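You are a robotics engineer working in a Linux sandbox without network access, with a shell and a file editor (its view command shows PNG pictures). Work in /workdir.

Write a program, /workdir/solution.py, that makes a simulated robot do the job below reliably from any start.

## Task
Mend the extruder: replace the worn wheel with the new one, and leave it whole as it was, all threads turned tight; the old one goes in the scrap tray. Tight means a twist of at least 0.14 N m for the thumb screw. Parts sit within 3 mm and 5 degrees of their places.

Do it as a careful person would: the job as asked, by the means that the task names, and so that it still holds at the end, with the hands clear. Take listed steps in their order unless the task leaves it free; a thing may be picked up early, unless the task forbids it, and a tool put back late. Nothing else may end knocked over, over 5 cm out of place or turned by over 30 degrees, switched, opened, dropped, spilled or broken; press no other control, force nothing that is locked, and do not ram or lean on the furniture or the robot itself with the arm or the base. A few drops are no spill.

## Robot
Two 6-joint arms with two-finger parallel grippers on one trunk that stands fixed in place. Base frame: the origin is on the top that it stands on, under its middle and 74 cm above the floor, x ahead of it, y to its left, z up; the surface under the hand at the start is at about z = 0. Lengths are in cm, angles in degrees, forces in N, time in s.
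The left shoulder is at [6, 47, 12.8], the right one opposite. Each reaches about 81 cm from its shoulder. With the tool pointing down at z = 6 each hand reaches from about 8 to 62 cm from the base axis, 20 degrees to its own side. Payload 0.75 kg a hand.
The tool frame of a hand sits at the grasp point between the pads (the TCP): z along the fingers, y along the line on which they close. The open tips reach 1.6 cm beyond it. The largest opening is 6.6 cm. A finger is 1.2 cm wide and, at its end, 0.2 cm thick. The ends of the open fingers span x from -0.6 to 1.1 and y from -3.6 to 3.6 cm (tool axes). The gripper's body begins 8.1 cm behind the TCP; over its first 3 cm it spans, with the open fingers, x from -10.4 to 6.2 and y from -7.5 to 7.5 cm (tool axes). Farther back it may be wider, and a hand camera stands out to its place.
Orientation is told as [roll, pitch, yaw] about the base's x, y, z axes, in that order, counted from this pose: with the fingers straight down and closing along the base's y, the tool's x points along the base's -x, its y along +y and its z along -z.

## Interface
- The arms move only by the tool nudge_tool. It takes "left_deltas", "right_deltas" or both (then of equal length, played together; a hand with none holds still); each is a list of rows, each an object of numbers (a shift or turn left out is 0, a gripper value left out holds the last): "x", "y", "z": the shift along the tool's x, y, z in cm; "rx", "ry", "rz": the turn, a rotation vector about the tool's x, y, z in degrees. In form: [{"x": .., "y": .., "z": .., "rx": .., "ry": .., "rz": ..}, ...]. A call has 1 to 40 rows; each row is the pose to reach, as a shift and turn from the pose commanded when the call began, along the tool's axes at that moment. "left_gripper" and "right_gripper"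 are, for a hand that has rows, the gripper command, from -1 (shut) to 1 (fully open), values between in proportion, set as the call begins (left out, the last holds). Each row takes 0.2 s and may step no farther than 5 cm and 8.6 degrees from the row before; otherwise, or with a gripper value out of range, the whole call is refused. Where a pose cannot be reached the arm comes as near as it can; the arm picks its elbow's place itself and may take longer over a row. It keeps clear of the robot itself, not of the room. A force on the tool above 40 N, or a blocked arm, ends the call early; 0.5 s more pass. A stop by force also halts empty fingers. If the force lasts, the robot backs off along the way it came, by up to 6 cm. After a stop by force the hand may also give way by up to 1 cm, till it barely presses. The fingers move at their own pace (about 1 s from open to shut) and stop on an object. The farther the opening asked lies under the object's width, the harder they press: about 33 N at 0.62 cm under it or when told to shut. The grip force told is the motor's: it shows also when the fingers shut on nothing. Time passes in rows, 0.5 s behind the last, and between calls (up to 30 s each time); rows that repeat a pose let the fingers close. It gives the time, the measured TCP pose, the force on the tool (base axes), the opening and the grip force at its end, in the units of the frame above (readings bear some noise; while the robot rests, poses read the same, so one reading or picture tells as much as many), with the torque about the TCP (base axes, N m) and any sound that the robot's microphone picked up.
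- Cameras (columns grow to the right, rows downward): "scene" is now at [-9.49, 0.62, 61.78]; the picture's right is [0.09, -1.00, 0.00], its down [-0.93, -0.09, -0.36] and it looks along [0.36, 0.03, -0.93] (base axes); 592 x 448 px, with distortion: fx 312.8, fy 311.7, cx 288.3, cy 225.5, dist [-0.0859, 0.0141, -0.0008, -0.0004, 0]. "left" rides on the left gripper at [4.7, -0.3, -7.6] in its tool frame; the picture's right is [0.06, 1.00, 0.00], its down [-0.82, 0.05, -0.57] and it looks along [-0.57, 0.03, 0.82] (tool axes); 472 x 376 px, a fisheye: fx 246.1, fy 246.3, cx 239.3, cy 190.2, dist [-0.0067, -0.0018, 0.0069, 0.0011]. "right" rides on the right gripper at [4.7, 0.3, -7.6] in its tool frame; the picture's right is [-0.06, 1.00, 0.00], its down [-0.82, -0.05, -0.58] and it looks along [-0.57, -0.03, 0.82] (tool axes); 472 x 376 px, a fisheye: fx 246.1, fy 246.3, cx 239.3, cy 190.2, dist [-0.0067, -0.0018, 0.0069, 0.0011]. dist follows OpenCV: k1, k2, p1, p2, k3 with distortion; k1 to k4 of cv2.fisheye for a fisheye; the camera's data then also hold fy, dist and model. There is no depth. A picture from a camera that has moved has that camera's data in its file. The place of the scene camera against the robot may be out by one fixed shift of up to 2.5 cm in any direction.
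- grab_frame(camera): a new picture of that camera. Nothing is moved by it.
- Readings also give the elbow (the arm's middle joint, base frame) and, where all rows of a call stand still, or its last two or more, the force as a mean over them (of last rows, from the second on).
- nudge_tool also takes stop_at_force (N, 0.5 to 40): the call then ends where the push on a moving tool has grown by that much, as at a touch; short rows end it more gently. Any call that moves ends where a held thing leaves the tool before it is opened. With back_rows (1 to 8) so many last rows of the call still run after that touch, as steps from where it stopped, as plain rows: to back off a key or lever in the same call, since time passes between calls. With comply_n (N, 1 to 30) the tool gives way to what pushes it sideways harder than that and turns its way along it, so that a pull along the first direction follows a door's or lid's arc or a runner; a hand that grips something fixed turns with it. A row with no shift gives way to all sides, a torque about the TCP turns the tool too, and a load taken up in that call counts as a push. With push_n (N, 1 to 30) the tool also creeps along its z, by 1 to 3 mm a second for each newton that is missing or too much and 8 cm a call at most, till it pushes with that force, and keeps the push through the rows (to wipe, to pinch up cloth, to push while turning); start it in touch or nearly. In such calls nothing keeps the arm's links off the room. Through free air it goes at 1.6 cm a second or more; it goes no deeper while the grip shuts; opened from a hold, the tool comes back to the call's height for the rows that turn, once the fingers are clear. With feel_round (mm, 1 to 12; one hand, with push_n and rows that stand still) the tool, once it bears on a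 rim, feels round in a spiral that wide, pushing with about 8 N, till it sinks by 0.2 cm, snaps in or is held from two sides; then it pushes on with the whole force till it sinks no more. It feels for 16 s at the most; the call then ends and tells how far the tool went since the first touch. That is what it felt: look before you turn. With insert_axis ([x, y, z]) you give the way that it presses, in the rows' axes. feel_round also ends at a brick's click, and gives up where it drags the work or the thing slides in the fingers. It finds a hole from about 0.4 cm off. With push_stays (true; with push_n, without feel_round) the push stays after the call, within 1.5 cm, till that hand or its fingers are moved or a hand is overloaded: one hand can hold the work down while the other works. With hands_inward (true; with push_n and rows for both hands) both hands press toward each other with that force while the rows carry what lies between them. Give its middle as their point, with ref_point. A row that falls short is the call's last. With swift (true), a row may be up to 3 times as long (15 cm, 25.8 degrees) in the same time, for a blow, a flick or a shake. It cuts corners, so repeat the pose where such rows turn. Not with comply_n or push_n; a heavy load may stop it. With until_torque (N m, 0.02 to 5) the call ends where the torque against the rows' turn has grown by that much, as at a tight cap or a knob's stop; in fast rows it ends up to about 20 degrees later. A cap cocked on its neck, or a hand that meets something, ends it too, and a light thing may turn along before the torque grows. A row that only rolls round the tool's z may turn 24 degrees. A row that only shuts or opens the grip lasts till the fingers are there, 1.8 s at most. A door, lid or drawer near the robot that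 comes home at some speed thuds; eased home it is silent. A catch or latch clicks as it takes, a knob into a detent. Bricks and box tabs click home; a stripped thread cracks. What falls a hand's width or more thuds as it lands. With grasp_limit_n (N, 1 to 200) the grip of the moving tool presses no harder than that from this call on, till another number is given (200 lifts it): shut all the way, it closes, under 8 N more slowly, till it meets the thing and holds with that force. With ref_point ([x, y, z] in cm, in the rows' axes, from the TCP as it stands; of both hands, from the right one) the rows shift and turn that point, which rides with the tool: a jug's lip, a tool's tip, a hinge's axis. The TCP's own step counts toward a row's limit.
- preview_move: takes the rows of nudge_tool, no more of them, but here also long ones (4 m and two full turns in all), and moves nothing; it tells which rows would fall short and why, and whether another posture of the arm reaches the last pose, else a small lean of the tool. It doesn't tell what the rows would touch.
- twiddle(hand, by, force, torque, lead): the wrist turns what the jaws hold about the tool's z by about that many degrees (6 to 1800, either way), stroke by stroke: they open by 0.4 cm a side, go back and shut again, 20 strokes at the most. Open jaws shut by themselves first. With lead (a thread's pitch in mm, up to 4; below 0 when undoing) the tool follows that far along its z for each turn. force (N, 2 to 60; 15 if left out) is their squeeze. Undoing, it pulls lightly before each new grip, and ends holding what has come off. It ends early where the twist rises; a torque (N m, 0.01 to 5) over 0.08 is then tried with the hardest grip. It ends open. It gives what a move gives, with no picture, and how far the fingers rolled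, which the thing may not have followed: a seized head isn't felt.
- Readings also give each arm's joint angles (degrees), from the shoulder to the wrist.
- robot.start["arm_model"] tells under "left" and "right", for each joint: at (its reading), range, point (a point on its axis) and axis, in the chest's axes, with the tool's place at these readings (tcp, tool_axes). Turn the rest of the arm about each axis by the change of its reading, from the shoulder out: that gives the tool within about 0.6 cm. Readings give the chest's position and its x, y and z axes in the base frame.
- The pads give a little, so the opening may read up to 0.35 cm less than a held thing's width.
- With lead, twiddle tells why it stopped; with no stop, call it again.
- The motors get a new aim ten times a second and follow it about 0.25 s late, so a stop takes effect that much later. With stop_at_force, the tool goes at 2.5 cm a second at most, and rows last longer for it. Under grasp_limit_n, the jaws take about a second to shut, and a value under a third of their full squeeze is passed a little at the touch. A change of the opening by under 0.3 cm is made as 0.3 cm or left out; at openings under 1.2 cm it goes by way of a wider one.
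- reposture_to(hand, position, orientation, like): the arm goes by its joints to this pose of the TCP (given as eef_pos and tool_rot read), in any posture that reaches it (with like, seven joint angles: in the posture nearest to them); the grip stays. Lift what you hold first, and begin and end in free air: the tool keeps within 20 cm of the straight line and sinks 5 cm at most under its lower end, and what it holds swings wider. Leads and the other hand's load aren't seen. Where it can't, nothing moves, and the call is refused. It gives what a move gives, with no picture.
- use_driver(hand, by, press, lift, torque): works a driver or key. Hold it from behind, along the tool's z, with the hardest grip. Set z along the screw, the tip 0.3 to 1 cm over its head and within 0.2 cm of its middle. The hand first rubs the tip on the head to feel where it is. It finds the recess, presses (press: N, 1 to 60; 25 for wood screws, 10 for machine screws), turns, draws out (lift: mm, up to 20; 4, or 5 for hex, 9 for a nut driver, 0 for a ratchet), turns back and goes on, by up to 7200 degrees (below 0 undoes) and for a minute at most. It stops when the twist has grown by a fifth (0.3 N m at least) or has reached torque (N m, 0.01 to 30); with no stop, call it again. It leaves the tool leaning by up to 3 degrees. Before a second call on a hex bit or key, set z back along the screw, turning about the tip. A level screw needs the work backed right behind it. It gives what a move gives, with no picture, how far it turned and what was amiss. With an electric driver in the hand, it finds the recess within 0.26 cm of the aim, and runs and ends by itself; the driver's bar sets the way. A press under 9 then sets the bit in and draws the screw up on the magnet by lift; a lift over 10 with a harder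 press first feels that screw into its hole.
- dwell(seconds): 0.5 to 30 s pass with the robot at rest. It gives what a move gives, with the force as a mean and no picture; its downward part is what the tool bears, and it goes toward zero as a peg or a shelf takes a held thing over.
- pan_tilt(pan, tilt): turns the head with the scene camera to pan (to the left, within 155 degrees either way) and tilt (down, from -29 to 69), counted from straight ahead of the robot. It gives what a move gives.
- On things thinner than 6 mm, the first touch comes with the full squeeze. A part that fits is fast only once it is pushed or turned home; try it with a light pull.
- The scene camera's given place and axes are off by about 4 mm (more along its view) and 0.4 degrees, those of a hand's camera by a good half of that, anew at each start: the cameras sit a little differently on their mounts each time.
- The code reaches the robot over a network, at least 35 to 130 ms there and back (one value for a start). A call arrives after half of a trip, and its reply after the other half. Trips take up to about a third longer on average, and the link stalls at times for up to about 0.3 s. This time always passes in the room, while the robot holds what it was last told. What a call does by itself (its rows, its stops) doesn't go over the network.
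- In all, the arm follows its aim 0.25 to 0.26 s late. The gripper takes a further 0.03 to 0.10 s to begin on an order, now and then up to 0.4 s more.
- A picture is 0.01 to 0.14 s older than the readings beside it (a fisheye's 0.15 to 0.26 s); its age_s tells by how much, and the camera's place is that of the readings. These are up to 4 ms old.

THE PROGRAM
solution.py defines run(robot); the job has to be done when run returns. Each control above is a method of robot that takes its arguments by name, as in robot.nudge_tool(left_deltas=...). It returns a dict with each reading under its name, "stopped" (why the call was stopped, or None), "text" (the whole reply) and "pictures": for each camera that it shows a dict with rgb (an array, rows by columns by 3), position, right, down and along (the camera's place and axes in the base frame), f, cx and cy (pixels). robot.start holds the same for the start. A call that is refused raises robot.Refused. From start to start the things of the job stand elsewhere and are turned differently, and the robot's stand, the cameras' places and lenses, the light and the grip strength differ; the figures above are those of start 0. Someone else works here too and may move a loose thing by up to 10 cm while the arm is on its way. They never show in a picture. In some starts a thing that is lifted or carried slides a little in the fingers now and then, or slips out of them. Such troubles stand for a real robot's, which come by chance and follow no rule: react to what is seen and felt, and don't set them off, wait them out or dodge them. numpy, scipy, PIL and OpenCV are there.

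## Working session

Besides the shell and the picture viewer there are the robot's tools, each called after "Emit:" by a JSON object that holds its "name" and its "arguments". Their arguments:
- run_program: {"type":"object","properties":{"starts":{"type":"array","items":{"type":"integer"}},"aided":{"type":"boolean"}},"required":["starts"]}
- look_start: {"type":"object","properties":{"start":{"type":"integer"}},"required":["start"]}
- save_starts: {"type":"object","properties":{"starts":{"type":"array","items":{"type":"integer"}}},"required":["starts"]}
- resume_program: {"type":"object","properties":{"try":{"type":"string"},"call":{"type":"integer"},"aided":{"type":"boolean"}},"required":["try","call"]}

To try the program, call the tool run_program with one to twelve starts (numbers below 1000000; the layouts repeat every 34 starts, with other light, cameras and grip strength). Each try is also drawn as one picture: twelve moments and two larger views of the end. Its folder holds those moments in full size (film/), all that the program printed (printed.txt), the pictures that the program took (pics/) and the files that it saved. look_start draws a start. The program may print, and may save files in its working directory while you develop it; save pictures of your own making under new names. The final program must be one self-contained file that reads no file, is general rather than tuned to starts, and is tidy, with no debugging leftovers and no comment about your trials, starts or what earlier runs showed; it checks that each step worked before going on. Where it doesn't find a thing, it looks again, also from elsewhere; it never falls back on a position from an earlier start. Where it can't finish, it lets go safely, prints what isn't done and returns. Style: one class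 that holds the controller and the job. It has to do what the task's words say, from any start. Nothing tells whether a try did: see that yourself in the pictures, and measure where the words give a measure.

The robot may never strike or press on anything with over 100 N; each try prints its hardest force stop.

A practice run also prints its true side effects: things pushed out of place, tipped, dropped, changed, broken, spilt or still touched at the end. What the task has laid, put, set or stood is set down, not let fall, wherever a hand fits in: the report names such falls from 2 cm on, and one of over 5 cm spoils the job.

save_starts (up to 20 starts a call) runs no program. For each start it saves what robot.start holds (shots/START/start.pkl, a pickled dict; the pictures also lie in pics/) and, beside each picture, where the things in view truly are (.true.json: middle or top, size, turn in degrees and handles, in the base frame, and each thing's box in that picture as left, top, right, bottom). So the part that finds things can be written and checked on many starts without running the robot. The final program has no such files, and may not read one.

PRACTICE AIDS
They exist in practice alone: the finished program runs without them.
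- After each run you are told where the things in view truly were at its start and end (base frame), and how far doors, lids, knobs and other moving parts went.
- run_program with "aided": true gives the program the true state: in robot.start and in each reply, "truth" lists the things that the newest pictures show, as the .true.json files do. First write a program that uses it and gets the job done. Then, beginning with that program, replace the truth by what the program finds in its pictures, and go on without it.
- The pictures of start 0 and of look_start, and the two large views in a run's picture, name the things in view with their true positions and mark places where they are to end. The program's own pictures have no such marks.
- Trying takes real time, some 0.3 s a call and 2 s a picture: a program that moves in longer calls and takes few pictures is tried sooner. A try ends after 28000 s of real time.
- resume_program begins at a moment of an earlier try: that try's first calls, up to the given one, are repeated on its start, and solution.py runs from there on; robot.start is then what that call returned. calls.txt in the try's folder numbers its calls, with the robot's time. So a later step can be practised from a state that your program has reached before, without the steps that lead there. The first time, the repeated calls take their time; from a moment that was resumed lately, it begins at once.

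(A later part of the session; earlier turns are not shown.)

Emit:
{"name": "run_program", "arguments": {"starts": [2,6,7,8,9,10,11,12,13,14,15,16], "aided": true}}

```text
start 2: the program ran to its end; ended at 589 s after 439 calls; force stops 0; side effects: none; picture: runs/028_start2/film.png
truly, at the start (base frame, cm): new wheel middle [5.2, -17.0, 0.8], turned -164.0 degrees; reduction gear middle [12.0, -6.0, 7.8], turned -90.0 degrees; extruder bridge middle [12.0, -6.0, 9.1], turned -90.0 degrees; thumb screw middle [12.0, -1.4, 9.6], turned -90.0 degrees; thumb screw middle [12.0, -10.6, 9.6], turned -90.0 degrees; scrap top [12.0, 14.0, 0.4], turned -90.0 degrees; leaflet middle [42.1, -32.0, 13.3], turned 90.0 degrees; screw block middle [18.0, -24.0, 0.9], turned -90.0 degrees; leaflet middle [42.1, 14.6, 13.3], turned -83.0 degrees
truly, at the end (base frame, cm): reduction gear middle [12.0, -6.0, 7.8], turned -65.0 degrees; extruder bridge middle [12.0, -6.0, 9.1], turned -90.0 degrees; thumb screw middle [12.0, -1.4, 9.6], turned -9.0 degrees; thumb screw middle [12.0, -10.6, 9.6], turned -27.0 degrees; worn wheel middle [12.2, 13.9, 1.2], turned -89.0 degrees; scrap top [12.0, 13.4, 0.4], turned -90.0 degrees; screw block middle [18.0, -24.0, 0.9], turned -90.0 degrees; leaflet middle [42.1, -32.0, 13.3], turned 90.0 degrees; leaflet middle [42.1, 14.6, 13.3], turned -83.0 degrees
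1  10.07] 0.5 0.91 72 in hand [ 0.32 -0.01  1.62] was [ 0.27 -0.01  1.71] TRUE [-0.1 -0.1 10.1] -90.0 1
 310   387   step [-0.06 -0.23  9.8 ] miss [ 0.06  0.22 -0.01] F [-0.2 -0.3  0.2]
 311   388   step [-0.05 -0.06  9.39] miss [0.05 0.06 0.11] F [0.3 0.7 1. ]
 312   389   step [-0.03 -0.03  9.  ] miss [0.02 0.03 0.09] F [0.3 0.7 1.3]
 313   390   step [ 0.01 -0.02  8.78] miss [-0.01  0.02 -0.08] F [ 1.  -1.3  2.6]
 313   390 press -> True
 314   391   step [ 0.02 -0.02  8.69] miss [-0.01 -0.   -0.21] F [ 0.7 -2.6 12.4]
 314   391 press -> False
 315   392 let go bridge [ 0.02 -0.02  8.69]
 316   393 ===== tighten the first screw
 318   394 orient [ 0.09 -4.35 14.25] err [-0.49  0.4  -0.56 -4.59  1.52 -0.35] fit 0.97 319
 321   396 orient [-0.04 -4.73 11.91] err [-0.54  0.4  -0.51 -4.53  1.7  -0.45] fit 0.98 296
 331   413 stroke True 319 [ 0.03 -4.55 11.42] F [-0.3, -7.7, 1.0] T 0.05 w 1.84 33.1
 338   428 stroke True 320 [ 0.11 -4.49 11.45] F [-1.7, -3.2, 0.2] T 0.01 w 1.85 32.2
 345   444 stroke True 320 [-0.12 -4.65 11.39] F [1.0, -4.9, -0.4] T 0.02 w 1.82 32.9
 351   457 stroke True 320 [ 0.03 -4.51 11.44] F [-2.2, -7.8, 0.7] T 0.03 w 1.85 32.9
 356   469 TEXT ['stopped in row 18 (right hand): the torque grew by the amount asked; the commanded pose is now the measured one']
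 357   470 stroke False 198 [-0.02 -4.61 11.25] F [-0.2, -1.3, 0.2] T -0.16 w 1.82 33.2
 375   486 nip 0.34 [0.03, 0.23, 0.31, 0.26, 0.22, 0.22, 0.28, 0.37, 0.33, 0.31, 0.26, 0.25, 0.21] [ 0.04 -4.62 11.14]
 376   487 ===== tighten the second screw
 380   491 orient [-0.51  4.56 15.56] err [-0.06  0.08 -0.05 -4.54  1.38  0.25] fit 0.96 213
 383   493 orient [-0.08  4.86 11.89] err [ 0.    0.16 -0.46 -4.59  1.5   0.17] fit 0.99 186
 395   512 stroke True 319 [-0.04  4.84 11.5 ] F [1.2, -0.6, 7.0] T 0.04 w 1.85 33.5
 401   526 stroke True 319 [ 0.03  4.74 11.55] F [-0.7, -1.9, 5.8] T 0.04 w 1.84 32.9
 405   538 stroke True 319 [ 0.02  4.7  11.31] F [0.2, -1.1, 1.7] T 0.06 w 1.85 32.6
 409   550 stroke True 319 [ 0.24  4.76 11.19] F [-1.1, -1.0, 3.6] T 0.11 w 1.84 33.2
 415   564 TEXT ['stopped in row 17 (right hand): the torque grew by the amount asked; the commanded pose is now the measured one']
 416   565 stroke False 192 [-0.03  4.68 11.25] F [-0.3, -0.2, 2.1] T -0.15 w 1.84 32.9
 436   583 nip 0.33 [-0.01, 0.2, 0.21, 0.29, 0.21, 0.18, 0.24, 0.28, 0.35, 0.35, 0.29, 0.3, 0.09] [ 0.47  4.63 11.19]
 437   584 ===== let go
 437   584 ===== take the hand away
The extruder is mended.

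start 6: the program ran to its end; ended at 652 s after 440 calls; force stops 0; side effects: none; picture: runs/028_start6/film.png
truly, at the start (base frame, cm): new wheel middle [20.8, -8.6, 0.8], turned -151.0 degrees; reduction gear middle [12.0, -6.0, 7.8], turned -90.0 degrees; extruder bridge middle [12.0, -6.0, 9.1], turned -90.0 degrees; thumb screw middle [12.0, -1.4, 9.6], turned -90.0 degrees; thumb screw middle [12.0, -10.6, 9.6], turned -90.0 degrees; scrap top [12.0, 14.0, 0.4], turned -90.0 degrees; leaflet middle [42.1, -32.0, 13.3], turned 90.0 degrees; leaflet middle [35.8, 25.7, 13.3], turned -98.0 degrees; screw block middle [18.0, -24.0, 0.9], turned -90.0 degrees; scrap tray middle [12.0, 14.0, 1.3], turned -90.0 degrees; belt pulley middle [60.0, 9.0, 0.8], turned 90.0 degrees
truly, at the end (base frame, cm): new wheel middle [12.0, -6.0, 6.2], turned -60.0 degrees; reduction gear middle [12.0, -6.0, 7.8], turned 162.0 degrees; extruder bridge middle [12.0, -6.0, 9.1], turned -90.0 degrees; thumb screw middle [12.0, -1.4, 9.6], turned -11.0 degrees; thumb screw middle [12.0, -10.6, 9.6], turned -2.0 degrees; worn wheel middle [11.8, 14.5, 1.2], turned -89.0 degrees; scrap top [11.8, 14.1, 0.4], turned -90.0 degrees; leaflet middle [35.8, 25.7, 13.3], turned -98.0 degrees; leaflet middle [42.1, -32.0, 13.3], turned 90.0 degrees; screw block middle [18.0, -24.0, 0.9], turned -90.0 degrees; scrap tray middle [11.8, 14.1, 1.3], turned -90.0 degrees; belt pulley middle [60.0, 9.0, 0.8], turned 90.0 degrees
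 0.   -0.04 -0.11] F [-0.1 -1.5 -0.3]
 316   442   step [ 0.01 -0.    9.39] miss [-0.02  0.   -0.03] F [-0.2 -2.2 -0.2]
 317   443   step [0.01 0.01 9.21] miss [-0.02 -0.02 -0.12] F [-0.8 -0.3  1.1]
 318   444   step [0.   0.04 8.83] miss [-0.   -0.03  0.08] F [-0.2  1.3  2. ]
 318   444 press -> True
 319   445   step [0.01 0.05 8.78] miss [-0.01 -0.   -0.25] F [-0.7 -1.3  6.7]
 320   446   step [0.02 0.04 8.72] miss [-0.01  0.01 -0.24] F [-0.3 -3.7 10.2]
 321   447   step [0.02 0.04 8.72] miss [-0.01  0.01 -0.3 ] F [-0.9 -3.4 14.7]
 321   447 press -> False
 322   448 let go bridge [0.02 0.04 8.72]
 323   450 ===== tighten the first screw
 325   451 orient [ 0.2  -4.41 14.38] err [ 1.95 -0.17  0.12 -0.87  0.85 -1.7 ] fit 0.98 324
 329   455 orient [-0.08 -4.54 11.89] err [ 2.01 -0.1  -0.03 -0.9   0.98 -1.63] fit 0.98 301
 341   475 stroke True 319 [-0.01 -4.58 11.49] F [0.8, 2.3, 5.4] T 0.05 w 1.84 33.0
 345   487 stroke True 319 [ 0.03 -4.7  11.24] F [-0.1, 1.9, 6.9] T 0.03 w 1.85 33.3
 352   504 stroke True 320 [ 0.02 -4.73 11.39] F [-0.7, -0.7, 6.5] T 0.04 w 1.83 33.7
 357   518 stroke True 319 [ 0.09 -4.4  11.23] F [-0.9, -6.3, 2.4] T 0.03 w 1.85 33.1
 363   531 TEXT ['stopped in row 18 (right hand): the torque grew by the amount asked; the commanded pose is now the measured one']
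 364   532 stroke False 186 [-0.03 -4.6  11.4 ] F [0.5, 0.8, -0.7] T -0.1 w 1.85 33.5
 382   549 nip 0.35 [-0.04, 0.19, 0.19, 0.19, 0.21, 0.19, 0.21, 0.3, 0.33, 0.37, 0.35, 0.22, 0.23] [ 0.01 -4.36 11.32]
 383   550 ===== tighten the second screw
 387   555 orient [ 0.    4.48 15.58] err [ 1.78 -0.18  0.13 -0.92  0.73 -1.75] fit 0.96 216
 390   557 orient [-0.1   4.66 11.78] err [ 1.8  -0.1  -0.   -0.95  0.75 -1.72] fit 0.96 187
 399   574 stroke True 319 [ 0.    4.53 11.51] F [1.8, 8.5, 0.7] T 0.0 w 1.83 33.3
 405   589 stroke True 320 [ 0.01  4.6  11.3 ] F [1.1, 2.5, 10.6] T 0.0 w 1.84 33.0
 409   602 stroke True 319 [ 0.04  4.56 11.07] F [1.7, -1.6, 4.8] T 0.05 w 1.85 32.4
 414   616 stroke True 319 [ 0.05  4.59 11.23] F [0.4, 4.5, -0.2] T 0.05 w 1.83 32.8
 417   625 TEXT ['stopped in row 18 (right hand): the torque grew by the amount asked; the commanded pose is now the measured one']
 418   626 stroke False 197 [ 0.05  4.68 11.31] F [-0.8, 0.5, 2.4] T -0.1 w 1.85 32.8
 437   646 nip 0.29 [-0.01, 0.17, 0.18, 0.23, 0.25, 0.28, 0.31, 0.28, 0.26, 0.18, 0.18, 0.24, 0.29] [ 0.01  5.   11.33]
 438   647 ===== let go
 438   647 ===== take the hand away
The extruder is mended.

start 7: the program ran to its end; ended at 669 s after 464 calls; force stops 0; side effects: none; picture: runs/028_start7/film.png
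truly, at the start (base frame, cm): new wheel middle [17.5, -0.9, 0.8], turned -166.0 degrees; reduction gear middle [12.0, -6.0, 7.8], turned -90.0 degrees; extruder bridge middle [12.0, -6.0, 9.1], turned -90.0 degrees; thumb screw middle [12.0, -1.4, 9.6], turned -90.0 degrees; thumb screw middle [12.0, -10.6, 9.6], turned -90.0 degrees; scrap top [12.0, 14.0, 0.4], turned -90.0 degrees; leaflet middle [36.7, 16.5, 13.3], turned -86.0 degrees; leaflet middle [42.1, -32.0, 13.3], turned 90.0 degrees; screw block middle [18.0, -24.0, 0.9], turned -90.0 degrees; scrap tray middle [12.0, 14.0, 1.3], turned -90.0 degrees; thumb nut middle [64.0, -29.5, 0.7], turned 90.0 degrees; thick ball bearing middle [66.5, -18.5, 0.4], turned 90.0 degrees; ring roller middle [69.5, -34.0, 0.7], turned 90.0 degrees
truly, at the end (base frame, cm): new wheel middle [12.0, -6.0, 6.2], turned 89.0 degrees; reduction gear middle [12.0, -6.0, 7.8], turned -89.0 degrees; extruder bridge middle [12.0, -6.0, 9.1], turned -90.0 degrees; thumb screw middle [12.0, -1.4, 9.6], turned -5.0 degrees; thumb screw middle [12.0, -10.6, 9.6], turned -6.0 degrees; worn wheel middle [11.8, 14.2, 1.2], turned -91.0 degrees; scrap top [12.0, 13.8, 0.4], turned -90.0 degrees; leaflet middle [36.7, 16.5, 13.3], turned -86.0 degrees; leaflet middle [42.1, -32.0, 13.3], turned 90.0 degrees; screw block middle [18.0, -24.0, 0.9], turned -90.0 degrees; scrap tray middle [12.0, 13.8, 1.3], turned -90.0 degrees
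ne bridge [-0.07 -0.03 10.19] 0.0 0.90 70 in hand [0.34 0.   1.67] was [0.29 0.   1.75] TRUE [-0.1 -0.1 10.1] -90.0 1
 332   450   step [ 0.02 -0.1   9.71] miss [-0.02  0.11 -0.03] F [ 0.6  0.5 -0.4]
 333   450   step [0.03 0.02 9.43] miss [-0.03 -0.01 -0.02] F [-1.1 -2.7 -1.3]
 334   452   step [0.03 0.05 9.02] miss [-0.03 -0.05  0.11] F [0.8 0.7 1.8]
 335   453   step [ 0.02 -0.    8.75] miss [-0.02  0.   -0.03] F [1.4 3.6 6.5]
 335   453 press -> True
 336   454   step [0.02 0.01 8.74] miss [-0.   -0.   -0.28] F [ 1.6  0.1 15. ]
 336   454 press -> False
 337   455 let go bridge [0.02 0.01 8.74]
 338   456 ===== tighten the first screw
 340   458 orient [-0.28 -4.64 14.36] err [ 0.41  0.41 -0.83 -0.14 -1.93 -0.05] fit 0.97 323
 343   460 orient [-0.09 -4.69 12.01] err [ 0.38  0.44 -0.85 -0.09 -1.89 -0.2 ] fit 0.99 305
 354   480 stroke True 320 [-0.04 -4.71 11.38] F [-0.4, -1.8, 10.6] T 0.01 w 1.84 32.4
 360   495 stroke True 319 [ 0.02 -4.65 11.33] F [-1.5, -8.2, 6.0] T -0.03 w 1.84 33.2
 367   511 stroke True 319 [ 0.02 -4.59 11.26] F [-2.0, -6.5, 1.0] T 0.07 w 1.84 33.5
 373   526 stroke True 320 [ 0.01 -4.6  11.36] F [1.1, -0.8, 10.3] T 0.04 w 1.84 33.2
 376   536 TEXT ['stopped in row 17 (right hand): the torque grew by the amount asked; the commanded pose is now the measured one']
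 377   537 stroke False 182 [ 0.14 -4.46 11.23] F [-0.8, 0.4, -0.3] T -0.18 w 1.84 33.2
 397   556 nip 0.28 [0.0, 0.26, 0.31, 0.27, 0.25, 0.24, 0.2, 0.15, 0.2, 0.29, 0.31, 0.24, 0.2] [ 0.15 -4.38 11.8 ]
 398   557 ===== tighten the second screw
 402   562 orient [-0.22  4.75 15.7 ] err [ 0.32  0.15 -0.56 -0.1  -2.31 -0.14] fit 0.98 212
 405   564 orient [-0.02  4.77 11.88] err [ 0.34  0.39 -0.87 -0.13 -2.11 -0.15] fit 1.00 186
 417   584 stroke True 319 [-0.04  4.89 11.45] F [-0.1, 3.0, 7.4] T 0.0 w 1.84 32.9
 423   600 stroke True 320 [-0.02  4.75 11.54] F [1.9, 7.7, -0.4] T 0.02 w 1.84 33.1
 429   615 stroke True 319 [ 0.03  4.71 11.41] F [-0.1, -1.1, 2.4] T 0.02 w 1.84 33.4
 435   631 stroke True 320 [ 0.01  4.63 11.3 ] F [1.1, 6.8, 0.0] T 0.03 w 1.84 33.7
 441   644 TEXT ['stopped in row 16 (right hand): the torque grew by the amount asked; the commanded pose is now the measured one']
 442   645 stroke False 182 [ 0.04  4.83 11.19] F [0.0, 0.9, 3.4] T -0.11 w 1.84 33.1
 461   663 nip 0.32 [0.09, 0.21, 0.2, 0.26, 0.22, 0.18, 0.26, 0.29, 0.3, 0.36, 0.24, 0.26, 0.22] [ 0.06  4.77 11.38]
 462   664 ===== let go
 462   664 ===== take the hand away
The extruder is mended.

start 8: the program ran to its end; ended at 585 s after 434 calls; force stops 0; side effects: none; picture: runs/028_start8/film.png
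truly, at the start (base frame, cm): new wheel middle [17.6, 4.0, 0.8], turned 151.0 degrees; reduction gear middle [12.0, -6.0, 7.8], turned -90.0 degrees; extruder bridge middle [12.0, -6.0, 9.1], turned -90.0 degrees; thumb screw middle [12.0, -1.4, 9.6], turned -90.0 degrees; thumb screw middle [12.0, -10.6, 9.6], turned -90.0 degrees; scrap top [12.0, 14.0, 0.4], turned -90.0 degrees; leaflet middle [42.3, -31.9, 13.3], turned 90.0 degrees; leaflet middle [35.8, 25.0, 13.3], turned -92.0 degrees; screw block middle [18.0, -24.0, 0.9], turned -90.0 degrees; scrap tray middle [12.0, 14.0, 1.3], turned -90.0 degrees; thumb nut middle [64.0, -29.5, 0.7], turned 90.0 degrees; thumb nut middle [64.0, -34.5, 0.7], turned 90.0 degrees; output flange middle [67.5, 9.0, 2.3], turned 90.0 degrees; thick ball bearing middle [66.5, -18.5, 0.4], turned 90.0 degrees; ring roller middle [69.5, -29.5, 0.7], turned 90.0 degrees; ring roller middle [69.5, -34.0, 0.7], turned 90.0 degrees
truly, at the end (base frame, cm): new wheel middle [12.0, -6.0, 6.2], turned 60.0 degrees; reduction gear middle [12.0, -6.0, 7.8], turned -91.0 degrees; extruder bridge middle [12.0, -6.0, 9.1], turned -90.0 degrees; thumb screw middle [12.0, -1.4, 9.6], turned -63.0 degrees; thumb screw middle [12.0, -10.6, 9.6], turned -13.0 degrees; worn wheel middle [12.1, 14.3, 1.2], turned -85.0 degrees; scrap top [12.0, 13.7, 0.4], turned -90.0 degrees; leaflet middle [35.8, 25.0, 13.3], turned -92.0 degrees; screw block middle [18.0, -24.0, 0.9], turned -90.0 degrees; leaflet middle [42.3, -31.9, 13.3], turned 90.0 degrees; scrap tray middle [12.0, 13.7, 1.3], turned -90.0 degrees
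[0.2 0.7 1. ]
 296   377   step [-0.05 -0.03  9.2 ] miss [ 0.05  0.03 -0.01] F [0.1 2.2 3.8]
 297   378   step [-0.04  0.02  8.84] miss [ 0.03 -0.02  0.06] F [-0.7 -1.3 14.5]
 297   378 press -> True
 298   379   step [-0.03  0.07  8.84] miss [-0.01 -0.04 -0.3 ] F [-0.8 -3.2 17.9]
 298   379 press -> False
 299   380 let go bridge [-0.03  0.07  8.84]
 300   381 ===== tighten the first screw
 303   383 orient [-0.05 -4.44 14.25] err [-0.79  0.68 -0.23 -3.77  0.73  0.46] fit 0.98 322
 306   385 orient [ 0.04 -4.77 11.96] err [-0.87  0.45 -0.04 -3.72  0.92  0.41] fit 1.00 299
 313   398 stroke True 320 [ 0.04 -4.56 11.32] F [0.2, -2.1, 0.2] T 0.04 w 1.84 32.8
 317   411 stroke True 319 [ 0.08 -4.54 11.24] F [-0.3, -4.6, 0.0] T 0.0 w 1.84 33.0
 320   421 TEXT ['stopped in row 21 (right hand): the torque grew by the amount asked; the commanded pose is now the measured one']
 321   422 stroke False 239 [-0.11 -4.61 11.21] F [0.0, -1.7, -0.1] T -0.03 w 1.84 32.8
 337   436 nip 0.04 [-0.01, -0.01, 0.04, 0.02, 0.04, 0.03, 0.03, 0.03, 0.02, 0.02, 0.04, 0.03, 0.04] [ 0.11 -4.41 11.26]
 344   450 stroke True 320 [-0.03 -4.51 11.53] F [0.2, -5.2, 0.2] T -0.02 w 1.84 33.0
 349   462 TEXT ['stopped in row 19 (right hand): the torque grew by the amount asked; the commanded pose is now the measured one']
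 350   463 stroke False 210 [ 0.02 -4.56 11.28] F [0.2, 2.3, 0.4] T -0.09 w 1.84 33.1
 370   481 nip 0.34 [0.05, 0.12, 0.18, 0.22, 0.29, 0.19, 0.22, 0.24, 0.31, 0.33, 0.35, 0.35, 0.28] [ 0.1  -4.46 11.21]
 371   482 ===== tighten the second screw
 375   486 orient [-0.31  4.5  15.44] err [-0.51  0.36  0.35 -3.61  0.6   0.7 ] fit 0.98 216
 378   489 orient [ 0.08  4.59 11.75] err [-0.6   0.45  0.09 -3.51  0.67  0.76] fit 0.98 188
 387   504 stroke True 319 [-0.03  4.56 11.4 ] F [2.5, 4.4, 3.1] T 0.01 w 1.84 33.2
 391   516 stroke True 320 [ 0.02  4.46 11.43] F [0.6, 0.2, -0.3] T 0.05 w 1.84 33.5
 398   531 stroke True 320 [ 0.12  4.72 11.33] F [-0.3, -5.6, 2.9] T 0.02 w 1.84 32.8
 404   546 stroke True 319 [-0.    4.51 11.32] F [0.8, 4.6, 0.1] T 0.03 w 1.84 32.9
 410   560 TEXT ['stopped in row 22 (right hand): the torque grew by the amount asked; the commanded pose is now the measured one']
 411   561 stroke False 241 [-0.16  4.65 11.3 ] F [0.0, -2.4, -0.6] T -0.24 w 1.84 33.4
 431   579 nip 0.31 [0.0, 0.25, 0.19, 0.12, 0.22, 0.27, 0.3, 0.35, 0.25, 0.2, 0.11, 0.2, 0.29] [ 0.22  5.   11.72]
 432   580 ===== let go
 432   580 ===== take the hand away
The extruder is mended.

start 9: the program ran to its end; ended at 574 s after 420 calls; force stops 0; side effects: none; picture: runs/028_start9/film.png
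truly, at the start (base frame, cm): new wheel middle [-0.2, -11.3, 0.8], turned -153.0 degrees; reduction gear middle [12.0, -6.0, 7.8], turned -90.0 degrees; extruder bridge middle [12.0, -6.0, 9.1], turned -90.0 degrees; thumb screw middle [12.0, -1.4, 9.6], turned -90.0 degrees; thumb screw middle [12.0, -10.6, 9.6], turned -90.0 degrees; scrap top [12.0, 14.0, 0.4], turned -90.0 degrees; leaflet middle [42.1, -32.0, 13.3], turned 90.0 degrees; screw block middle [18.0, -24.0, 0.9], turned -90.0 degrees; leaflet middle [31.7, 24.0, 13.3], turned -88.0 degrees; thumb nut middle [64.0, -29.5, 0.7], turned 90.0 degrees; thumb nut middle [64.0, -34.5, 0.7], turned 90.0 degrees
truly, at the end (base frame, cm): reduction gear middle [12.0, -6.0, 7.8], turned -103.0 degrees; extruder bridge middle [12.0, -6.0, 9.1], turned -90.0 degrees; thumb screw middle [12.0, -1.4, 9.6], turned -65.0 degrees; thumb screw middle [12.0, -10.6, 9.6], turned -6.0 degrees; worn wheel middle [12.1, 13.8, 1.2], turned -89.0 degrees; scrap top [12.1, 13.5, 0.4], turned -90.0 degrees; leaflet middle [31.7, 24.0, 13.3], turned -88.0 degrees; leaflet middle [42.1, -32.0, 13.3], turned 90.0 degrees; screw block middle [18.0, -24.0, 0.9], turned -90.0 degrees
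RUE [-0.1  0.  10. ] -90.0 0
 300   382   step [ 0.07 -0.01  9.7 ] miss [-0.07  0.   -0.02] F [0.1 1.2 0.7]
 301   383   step [-0.03  0.1   9.47] miss [ 0.02 -0.09 -0.07] F [-0.1  0.4  1.7]
 302   384   step [0.05 0.01 9.13] miss [-0.05 -0.01  0.04] F [-0.2 -1.   3.2]
 303   385   step [0.02 0.   8.91] miss [-0.01  0.   -0.08] F [-0.2  0.2  2. ]
 304   386   step [-0.01 -0.02  8.78] miss [ 0.01  0.02 -0.18] F [ 0.1 -0.4 12.9]
 304   386 press -> True
 305   387   step [-0.01 -0.02  8.78] miss [-0.    0.01 -0.3 ] F [ 0.1 -3.2 14.3]
 305   387 press -> False
 306   388 let go bridge [-0.01 -0.02  8.78]
 307   389 ===== tighten the first screw
 309   390 orient [-0.22 -4.61 14.3 ] err [ 1.01  0.5  -0.37 -3.6   0.53 -0.74] fit 0.98 328
 312   393 orient [ 0.1  -4.63 12.01] err [ 0.95  0.47 -0.37 -3.59  0.72 -0.76] fit 0.98 300
 319   406 stroke True 319 [-0.05 -4.52 11.28] F [0.8, 0.3, 0.5] T -0.03 w 1.85 33.0
 326   421 stroke True 320 [ 0.08 -4.66 11.4 ] F [-1.4, -4.6, 0.8] T 0.07 w 1.85 32.5
 330   433 stroke True 319 [ 0.05 -4.57 11.35] F [0.0, 0.9, 3.5] T 0.04 w 1.85 32.9
 336   447 stroke True 320 [-0.08 -4.68 11.41] F [2.3, 7.2, -3.0] T 0.0 w 1.83 33.3
 341   459 TEXT ['stopped in row 18 (right hand): the torque grew by the amount asked; the commanded pose is now the measured one']
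 342   460 stroke False 192 [-0.02 -4.59 11.38] F [-0.4, -0.2, 1.0] T -0.16 w 1.85 33.3
 362   477 nip 0.29 [-0.03, 0.18, 0.26, 0.24, 0.24, 0.23, 0.16, 0.21, 0.27, 0.31, 0.3, 0.23, 0.26] [ 0.19 -4.27 11.5 ]
 363   478 ===== tighten the second screw
 367   482 orient [-0.12  4.57 15.46] err [ 1.02  0.41 -0.11 -3.58  0.37 -0.71] fit 0.98 210
 370   484 orient [-0.1   4.76 12.  ] err [ 1.02  0.54 -0.33 -3.62  0.43 -0.67] fit 1.00 185
 379   500 stroke True 319 [-0.07  4.63 11.47] F [0.9, 7.1, 0.3] T 0.04 w 1.85 33.3
 383   512 stroke True 320 [-0.07  4.59 11.46] F [0.3, 6.1, -0.4] T 0.01 w 1.85 33.0
 387   525 stroke True 319 [-0.03  4.58 11.57] F [0.7, 4.1, -0.7] T 0.05 w 1.83 32.9
 393   539 stroke True 320 [-0.02  4.63 11.31] F [1.0, 0.3, 7.6] T 0.07 w 1.85 33.0
 396   549 TEXT ['stopped in row 21 (right hand): the torque grew by the amount asked; the commanded pose is now the measured one']
 397   550 stroke False 237 [ 0.01  4.68 11.13] F [0.0, 1.5, -0.7] T -0.15 w 1.83 32.8
 417   568 nip 0.30 [0.01, 0.22, 0.24, 0.21, 0.23, 0.25, 0.32, 0.33, 0.25, 0.29, 0.26, 0.2, 0.24] [-0.1   4.6  11.24]
 418   569 ===== let go
 418   569 ===== take the hand away
The extruder is mended.

start 10: the program ran to its end; ended at 624 s after 443 calls; force stops 0; side effects: none; picture: runs/028_start10/film.png
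truly, at the start (base frame, cm): new wheel middle [23.3, -10.0, 0.8], turned -116.0 degrees; reduction gear middle [12.0, -6.0, 7.8], turned -90.0 degrees; extruder bridge middle [12.0, -6.0, 9.1], turned -90.0 degrees; thumb screw middle [12.0, -1.4, 9.6], turned -90.0 degrees; thumb screw middle [12.0, -10.6, 9.6], turned -90.0 degrees; scrap top [12.0, 14.0, 0.4], turned -90.0 degrees; leaflet middle [42.1, -32.0, 13.3], turned 90.0 degrees; leaflet middle [40.9, 22.5, 13.3], turned -95.0 degrees; scrap tray middle [12.0, 14.0, 1.3], turned -90.0 degrees; thumb nut middle [64.0, -34.5, 0.7], turned 90.0 degrees; thumb nut middle [64.0, -29.5, 0.7], turned 90.0 degrees; thumb nut middle [64.0, -24.5, 0.7], turned 90.0 degrees; screw block middle [18.0, -24.0, 0.9], turned -90.0 degrees; ring roller middle [69.5, -34.0, 0.7], turned 90.0 degrees; ring roller middle [69.5, -29.5, 0.7], turned 90.0 degrees; ring roller middle [69.5, -25.0, 0.7], turned 90.0 degrees
truly, at the end (base frame, cm): new wheel middle [12.0, -6.0, 6.2], turned -115.0 degrees; reduction gear middle [12.0, -6.0, 7.8], turned -16.0 degrees; extruder bridge middle [12.0, -6.0, 9.1], turned -90.0 degrees; thumb screw middle [12.0, -1.4, 9.6], turned -29.0 degrees; thumb screw middle [12.0, -10.6, 9.6], turned -40.0 degrees; worn wheel middle [11.8, 14.3, 1.2], turned -91.0 degrees; scrap top [11.9, 13.6, 0.4], turned -90.0 degrees; leaflet middle [40.9, 22.5, 13.3], turned -95.0 degrees; leaflet middle [42.1, -32.0, 13.3], turned 90.0 degrees; scrap tray middle [11.9, 13.6, 1.3], turned -90.0 degrees; screw block middle [18.0, -24.0, 0.9], turned -90.0 degrees
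[ 0.  -0.2 10.1] -90.0 0
 314   414   step [0.08 0.21 9.84] miss [-0.09 -0.19 -0.18] F [-0.4  1.1  1.6]
 315   415   step [0.08 0.07 9.41] miss [-0.08 -0.05  0.13] F [0.9 0.9 0.3]
 316   416   step [ 0.03 -0.07  9.11] miss [-0.03  0.07  0.01] F [-0.2 -1.3  0.1]
 317   417   step [ 0.02 -0.03  8.87] miss [-0.02  0.03 -0.06] F [ 0.3 -1.9  2.6]
 318   418   step [-0.02 -0.02  8.74] miss [ 0.02  0.02 -0.17] F [ 0.2 -5.2  8.8]
 318   418 press -> True
 319   419   step [-0.02 -0.02  8.74] miss [ 0.    0.01 -0.3 ] F [-1.  -5.9 17.2]
 319   419 press -> False
 320   420 let go bridge [-0.02 -0.02  8.74]
 321   422 ===== tighten the first screw
 324   424 orient [ 0.16 -4.3  14.38] err [ 1.61  0.33 -0.66  0.61 -0.64 -0.99] fit 0.98 324
 327   426 orient [ 0.07 -4.56 12.  ] err [ 1.69  0.46 -0.82  0.51 -0.41 -0.84] fit 0.98 303
 336   442 stroke True 319 [ 0.05 -4.66 11.44] F [0.0, 3.7, 0.2] T 0.05 w 1.85 33.1
 342   456 stroke True 319 [ 0.01 -4.54 11.38] F [-0.8, -3.7, 3.0] T 0.07 w 1.83 32.9
 348   471 stroke True 319 [-0.03 -4.74 11.42] F [0.5, 4.7, -3.0] T 0.06 w 1.85 32.6
 354   486 stroke True 319 [ 0.06 -4.5  11.23] F [-0.5, -6.7, 0.2] T 0.01 w 1.85 32.8
 359   498 TEXT ['stopped in row 19 (right hand): the torque grew by the amount asked; the commanded pose is now the measured one']
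 360   499 stroke False 204 [ 0.05 -4.62 11.3 ] F [-0.5, -2.4, 1.9] T -0.17 w 1.85 33.3
 380   518 nip 0.20 [0.01, 0.08, 0.08, 0.12, 0.11, 0.16, 0.14, 0.15, 0.17, 0.24, 0.17, 0.18, 0.23] [-0.43 -4.45 11.15]
 381   519 ===== tighten the second screw
 385   523 orient [ 0.19  4.36 15.44] err [ 1.25  0.33 -0.64  0.52 -0.73 -1.27] fit 0.99 218
 389   527 orient [ 0.04  4.74 11.71] err [ 1.23  0.25 -0.5   0.54 -0.98 -1.29] fit 0.98 177
 401   546 stroke True 320 [ 0.04  4.57 11.51] F [0.5, 2.9, -3.9] T 0.02 w 1.85 32.4
 407   561 stroke True 320 [-0.02  4.68 11.46] F [0.1, 0.7, 7.5] T 0.03 w 1.85 33.0
 412   575 stroke True 320 [-0.03  4.44 11.34] F [0.8, 7.9, -0.5] T 0.03 w 1.83 33.6
 419   591 stroke True 320 [-0.04  4.67 11.3 ] F [-0.4, -3.0, 0.5] T 0.05 w 1.85 33.2
 422   600 TEXT ['stopped in row 18 (right hand): the torque grew by the amount asked; the commanded pose is now the measured one']
 423   602 stroke False 203 [-0.06  4.63 11.16] F [0.3, 0.3, 1.0] T -0.09 w 1.83 33.0
 440   617 nip 0.30 [0.03, 0.21, 0.22, 0.26, 0.31, 0.31, 0.28, 0.17, 0.18, 0.21, 0.25, 0.33, 0.22] [ 0.09  4.82 11.35]
 441   618 ===== let go
 441   618 ===== take the hand away
The extruder is mended.

start 11: the program ran to its end; ended at 582 s after 439 calls; force stops 0; side effects: none; picture: runs/028_start11/film.png
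truly, at the start (base frame, cm): new wheel middle [19.7, -11.0, 0.8], turned -100.0 degrees; reduction gear middle [12.0, -6.0, 7.8], turned -90.0 degrees; extruder bridge middle [12.0, -6.0, 9.1], turned -90.0 degrees; thumb screw middle [12.0, -1.4, 9.6], turned -90.0 degrees; thumb screw middle [12.0, -10.6, 9.6], turned -90.0 degrees; scrap top [12.0, 14.0, 0.4], turned -90.0 degrees; leaflet middle [42.1, -32.0, 13.3], turned 90.0 degrees; leaflet middle [37.9, 25.7, 13.3], turned -88.0 degrees; scrap tray middle [12.0, 14.0, 1.3], turned -90.0 degrees; screw block middle [18.0, -24.0, 0.9], turned -90.0 degrees; thumb nut middle [64.0, -29.5, 0.7], turned 90.0 degrees; thumb nut middle [64.0, -24.5, 0.7], turned 90.0 degrees; thumb nut middle [64.0, -34.5, 0.7], turned 90.0 degrees
truly, at the end (base frame, cm): new wheel middle [12.0, -6.0, 6.2], turned -161.0 degrees; reduction gear middle [12.0, -6.0, 7.8], turned -89.0 degrees; extruder bridge middle [12.0, -6.0, 9.1], turned -90.0 degrees; thumb screw middle [12.0, -1.4, 9.6], turned -6.0 degrees; thumb screw middle [12.0, -10.6, 9.6], turned -4.0 degrees; worn wheel middle [12.1, 14.4, 1.2], turned -90.0 degrees; scrap top [12.1, 13.9, 0.4], turned -90.0 degrees; leaflet middle [37.9, 25.7, 13.3], turned -88.0 degrees; leaflet middle [42.1, -32.0, 13.3], turned 90.0 degrees; screw block middle [18.0, -24.0, 0.9], turned -90.0 degrees; scrap tray middle [12.1, 13.9, 1.3], turned -90.0 degrees
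.71] TRUE [ 0.  0. 10.] -90.0 0
 317   390   step [0.01 0.06 9.75] miss [-0.   -0.05  0.01] F [0.3 1.7 1.5]
 318   391   step [-0.01  0.1   9.53] miss [ 0.01 -0.09 -0.08] F [0.4 1.2 1.6]
 319   392   step [-0.01  0.06  9.22] miss [ 0.01 -0.05  0.01] F [ 0.2 -2.1  1.5]
 320   393   step [-0.01  0.01  9.14] miss [ 0.01 -0.01 -0.22] F [ 0.3 -3.7  5.5]
 321   394   step [-0.01 -0.    8.78] miss [0.01 0.   0.06] F [ 0.3 -0.8 15. ]
 321   394 press -> True
 322   395   step [-0.01  0.    8.77] miss [ 0.    0.   -0.29] F [ 0.2 -3.2 17.5]
 322   395 press -> False
 323   396 let go bridge [-0.01  0.    8.77]
 324   397 ===== tighten the first screw
 327   399 orient [ 0.03 -4.43 14.22] err [ 1.58  0.45 -0.01 -4.14 -0.09 -1.3 ] fit 0.98 326
 330   401 orient [-0.04 -4.62 11.81] err [ 1.53  0.54 -0.23 -4.16  0.19 -1.33] fit 0.99 305
 337   415 stroke True 320 [-0.01 -4.6  11.47] F [-0.3, -4.7, 5.6] T -0.01 w 1.84 33.4
 342   428 stroke True 320 [-0.01 -4.68 11.5 ] F [0.5, 5.9, -1.0] T 0.04 w 1.84 33.2
 348   442 stroke True 320 [-0.01 -4.57 11.2 ] F [1.2, -1.4, 2.4] T 0.01 w 1.83 32.8
 354   456 stroke True 320 [ 0.   -4.48 11.35] F [-0.7, -2.4, -0.2] T 0.01 w 1.84 33.0
 359   467 TEXT ['stopped in row 18 (right hand): the torque grew by the amount asked; the commanded pose is now the measured one']
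 360   468 stroke False 189 [ 0.09 -4.47 11.35] F [-0.5, -2.0, 4.7] T -0.14 w 1.84 33.3
 376   482 nip 0.27 [0.01, 0.19, 0.19, 0.23, 0.23, 0.19, 0.2, 0.25, 0.21, 0.3, 0.3, 0.22, 0.22] [ 0.15 -4.3  11.37]
 377   483 ===== tighten the second screw
 381   487 orient [-0.08  4.69 15.44] err [ 1.59  0.47 -0.1  -4.24 -0.07 -1.25] fit 0.98 209
 385   490 orient [ 0.11  4.76 11.87] err [ 1.56  0.42  0.01 -4.18 -0.32 -1.28] fit 0.99 185
 395   507 stroke True 319 [ 0.03  4.57 11.34] F [-0.7, 0.4, 4.1] T 0.01 w 1.84 32.9
 402   522 stroke True 320 [-0.07  4.6  11.5 ] F [1.3, 0.6, 2.5] T 0.0 w 1.84 33.2
 409   537 stroke True 320 [-0.02  4.66 11.37] F [0.7, 2.6, 0.8] T 0.0 w 1.83 32.9
 416   552 stroke True 320 [ 0.01  4.56 11.34] F [2.2, -3.5, 2.4] T 0.02 w 1.84 33.0
 419   561 TEXT ['stopped in row 16 (right hand): the torque grew by the amount asked; the commanded pose is now the measured one']
 420   562 stroke False 176 [ 0.02  4.77 11.2 ] F [-0.1, -0.1, -0.3] T -0.1 w 1.84 32.8
 436   576 nip 0.31 [0.02, 0.19, 0.22, 0.25, 0.26, 0.24, 0.17, 0.2, 0.2, 0.29, 0.29, 0.35, 0.23] [ 0.08  4.87 11.5 ]
 437   577 ===== let go
 437   577 ===== take the hand away
The extruder is mended.

start 12: the program ran to its end; ended at 629 s after 460 calls; force stops 0; side effects: none; picture: runs/028_start12/film.png
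truly, at the start (base frame, cm): new wheel middle [17.7, 2.5, 0.8], turned -179.0 degrees; reduction gear middle [12.0, -6.0, 7.8], turned -90.0 degrees; extruder bridge middle [12.0, -6.0, 9.1], turned -90.0 degrees; thumb screw middle [12.0, -1.4, 9.6], turned -90.0 degrees; thumb screw middle [12.0, -10.6, 9.6], turned -90.0 degrees; scrap top [12.0, 14.0, 0.4], turned -90.0 degrees; leaflet middle [37.4, 16.5, 13.3], turned -71.0 degrees; screw block middle [18.0, -24.0, 0.9], turned -90.0 degrees; scrap tray middle [12.0, 14.0, 1.3], turned -90.0 degrees; leaflet middle [42.1, -32.0, 13.3], turned 90.0 degrees
truly, at the end (base frame, cm): new wheel middle [12.0, -6.0, 6.2], turned -164.0 degrees; reduction gear middle [12.0, -6.0, 7.8], turned -90.0 degrees; extruder bridge middle [12.0, -6.0, 9.1], turned -90.0 degrees; thumb screw middle [12.0, -1.4, 9.6], turned -85.0 degrees; thumb screw middle [12.0, -10.6, 9.6], turned -17.0 degrees; worn wheel middle [11.9, 14.4, 1.2], turned -91.0 degrees; scrap top [12.0, 14.2, 0.4], turned -90.0 degrees; leaflet middle [37.4, 16.5, 13.3], turned -71.0 degrees; leaflet middle [42.1, -32.0, 13.3], turned 90.0 degrees; screw block middle [18.0, -24.0, 0.9], turned -90.0 degrees; scrap tray middle [12.0, 14.2, 1.3], turned -90.0 degrees
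.01  0.14 10.09] 0.3 0.90 72 in hand [0.29 0.   1.62] was [ 0.24 -0.    1.69] TRUE [ 0.   0.2 10.1] -90.0 0
 337   427   step [-0.03 -0.02  9.83] miss [ 0.03  0.03 -0.11] F [0.1 2.2 0.5]
 338   428   step [-0.21 -0.06  9.43] miss [0.2  0.07 0.1 ] F [0.8 0.9 0.8]
 339   429   step [-0.04  0.08  9.17] miss [ 0.04 -0.06 -0.04] F [-1.1 -4.3  2.1]
 340   430   step [-0.02 -0.04  8.69] miss [0.02 0.04 0.18] F [-0.9  1.2  5.2]
 340   430 press -> True
 341   431   step [-0.01 -0.02  8.66] miss [-0.01 -0.02 -0.27] F [-1.8 -3.6 13.5]
 341   431 press -> False
 342   432 let go bridge [-0.01 -0.02  8.66]
 343   433 ===== tighten the first screw
 346   436 orient [-0.17 -4.34 14.42] err [ 1.74  0.27 -0.46  1.05  1.37 -0.77] fit 0.97 322
 349   438 orient [ 0.01 -4.67 12.04] err [ 1.78  0.3  -0.48  0.9   1.58 -0.7 ] fit 0.99 294
 358   454 stroke True 320 [-0.04 -4.5  11.36] F [-1.6, -4.7, 1.0] T 0.0 w 1.84 32.5
 365   471 stroke True 319 [ 0.01 -4.65 11.43] F [-1.5, -3.0, 0.1] T 0.05 w 1.84 32.7
 369   483 stroke True 320 [-0.06 -4.46 11.34] F [-0.4, -0.7, 2.8] T 0.01 w 1.84 33.2
 376   498 stroke True 320 [-0.03 -4.64 11.21] F [-0.6, -5.8, 2.1] T 0.04 w 1.84 32.8
 379   507 TEXT ['stopped in row 16 (right hand): the torque grew by the amount asked; the commanded pose is now the measured one']
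 380   508 stroke False 175 [-0.05 -4.62 11.17] F [-0.1, 0.5, 1.1] T -0.1 w 1.84 32.8
 396   522 nip 0.30 [0.04, 0.14, 0.18, 0.2, 0.25, 0.27, 0.28, 0.32, 0.28, 0.29, 0.23, 0.23, 0.27] [ 0.09 -4.28 11.29]
 397   523 ===== tighten the second screw
 401   527 orient [ 0.07  4.54 15.45] err [ 1.46  0.41 -0.59  1.01  1.47 -1.06] fit 0.96 218
 404   529 orient [-0.01  4.65 11.96] err [ 1.39  0.3  -0.48  1.03  1.26 -1.19] fit 0.98 197
 411   546 stroke True 319 [-0.05  4.63 11.73] F [0.3, -0.1, -2.9] T 0.03 w 1.84 33.4
 418   561 stroke True 320 [ 0.    4.7  11.43] F [0.5, -4.0, 6.5] T 0.01 w 1.85 32.8
 424   576 stroke True 320 [ 0.06  4.48 11.56] F [0.4, 7.5, -3.5] T 0.01 w 1.85 32.8
 430   591 stroke True 320 [-0.02  4.76 11.38] F [-0.5, -5.3, -0.4] T 0.01 w 1.85 32.5
 436   604 TEXT ['stopped in row 21 (right hand): the torque grew by the amount asked; the commanded pose is now the measured one']
 437   605 stroke False 237 [ 0.19  4.7  11.54] F [0.1, 1.0, 3.2] T -0.16 w 1.85 32.8
 457   623 nip 0.30 [0.01, 0.21, 0.18, 0.21, 0.24, 0.24, 0.27, 0.32, 0.32, 0.27, 0.24, 0.16, 0.22] [ 0.01  4.72 11.27]
 458   624 ===== let go
 458   624 ===== take the hand away
The extruder is mended.

start 13: the program ran to its end; ended at 620 s after 452 calls; force stops 0; side effects: none; picture: runs/028_start13/film.png
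truly, at the start (base frame, cm): new wheel middle [19.5, 5.7, 0.8], turned -22.0 degrees; reduction gear middle [12.0, -6.0, 7.8], turned -90.0 degrees; extruder bridge middle [12.0, -6.0, 9.1], turned -90.0 degrees; thumb screw middle [12.0, -1.4, 9.6], turned -90.0 degrees; thumb screw middle [12.0, -10.6, 9.6], turned -90.0 degrees; scrap top [12.0, 14.0, 0.4], turned -90.0 degrees; leaflet middle [39.2, 14.6, 13.3], turned -91.0 degrees; leaflet middle [42.1, -32.0, 13.3], turned 90.0 degrees; screw block middle [18.0, -24.0, 0.9], turned -90.0 degrees; scrap tray middle [12.0, 14.0, 1.3], turned -90.0 degrees
truly, at the end (base frame, cm): new wheel middle [12.0, -6.0, 6.2], turned -21.0 degrees; reduction gear middle [12.0, -6.0, 7.8], turned -91.0 degrees; extruder bridge middle [12.0, -6.0, 9.1], turned -90.0 degrees; thumb screw middle [12.0, -1.4, 9.6], turned -40.0 degrees; thumb screw middle [12.0, -10.6, 9.6], turned -9.0 degrees; worn wheel middle [12.0, 14.1, 1.2], turned -91.0 degrees; scrap top [12.1, 13.7, 0.4], turned -90.0 degrees; leaflet middle [39.2, 14.6, 13.3], turned -91.0 degrees; screw block middle [18.0, -24.0, 0.9], turned -90.0 degrees; leaflet middle [42.1, -32.0, 13.3], turned 90.0 degrees; scrap tray middle [12.1, 13.7, 1.3], turned -90.0 degrees
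1.5]
 308   401   step [-0.01  0.07  9.17] miss [ 0.01 -0.07 -0.08] F [-1.4 -1.9  2. ]
 309   402   step [ 0.01 -0.02  8.84] miss [-0.01  0.02  0.03] F [-0.6  1.2  2.7]
 309   402 press -> True
 310   403   step [-0.03  0.01  8.75] miss [ 0.04 -0.03 -0.21] F [-0.1  0.  14.2]
 310   403 press -> False
 311   404 let go bridge [-0.03  0.01  8.75]
 312   406 ===== tighten the first screw
 314   407 orient [-0.03 -4.4  14.4 ] err [-1.15  0.05 -0.13  1.17 -0.3   1.52] fit 0.97 322
 317   409 orient [ 0.13 -4.66 11.94] err [-1.11  0.18 -0.3   1.04 -0.13  1.64] fit 0.99 296
 327   426 stroke True 319 [-0.03 -4.68 11.55] F [-0.5, -2.1, 1.4] T 0.03 w 1.82 33.2
 334   442 stroke True 319 [-0.05 -4.87 11.23] F [-1.0, -0.1, 11.9] T 0.06 w 1.85 33.0
 339   456 stroke True 320 [-0.08 -4.43 11.29] F [-0.6, -7.8, 1.9] T 0.03 w 1.85 33.1
 345   470 stroke True 320 [ 0.06 -4.71 11.32] F [0.4, 1.7, 4.3] T 0.03 w 1.85 32.9
 349   480 TEXT ['stopped in row 17 (right hand): the torque grew by the amount asked; the commanded pose is now the measured one']
 350   481 stroke False 186 [-0.05 -4.56 11.46] F [-0.2, 0.0, 0.2] T -0.13 w 1.85 32.7
 370   500 nip 0.35 [-0.06, 0.13, 0.18, 0.23, 0.17, 0.2, 0.27, 0.27, 0.32, 0.36, 0.36, 0.27, 0.25] [-0.05 -4.61 11.23]
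 371   501 ===== tighten the second screw
 375   505 orient [-0.02  4.35 15.51] err [-1.24 -0.2   0.27  1.44 -0.71  1.06] fit 0.97 214
 378   508 orient [-0.12  4.66 11.77] err [-1.22 -0.06  0.08  1.38 -0.61  0.99] fit 0.97 180
 387   523 stroke True 319 [-0.    4.75 11.29] F [1.1, -1.8, 2.6] T 0.03 w 1.85 32.9
 391   535 stroke True 319 [ 0.01  4.67 11.22] F [1.5, 0.8, 3.7] T 0.07 w 1.85 33.3
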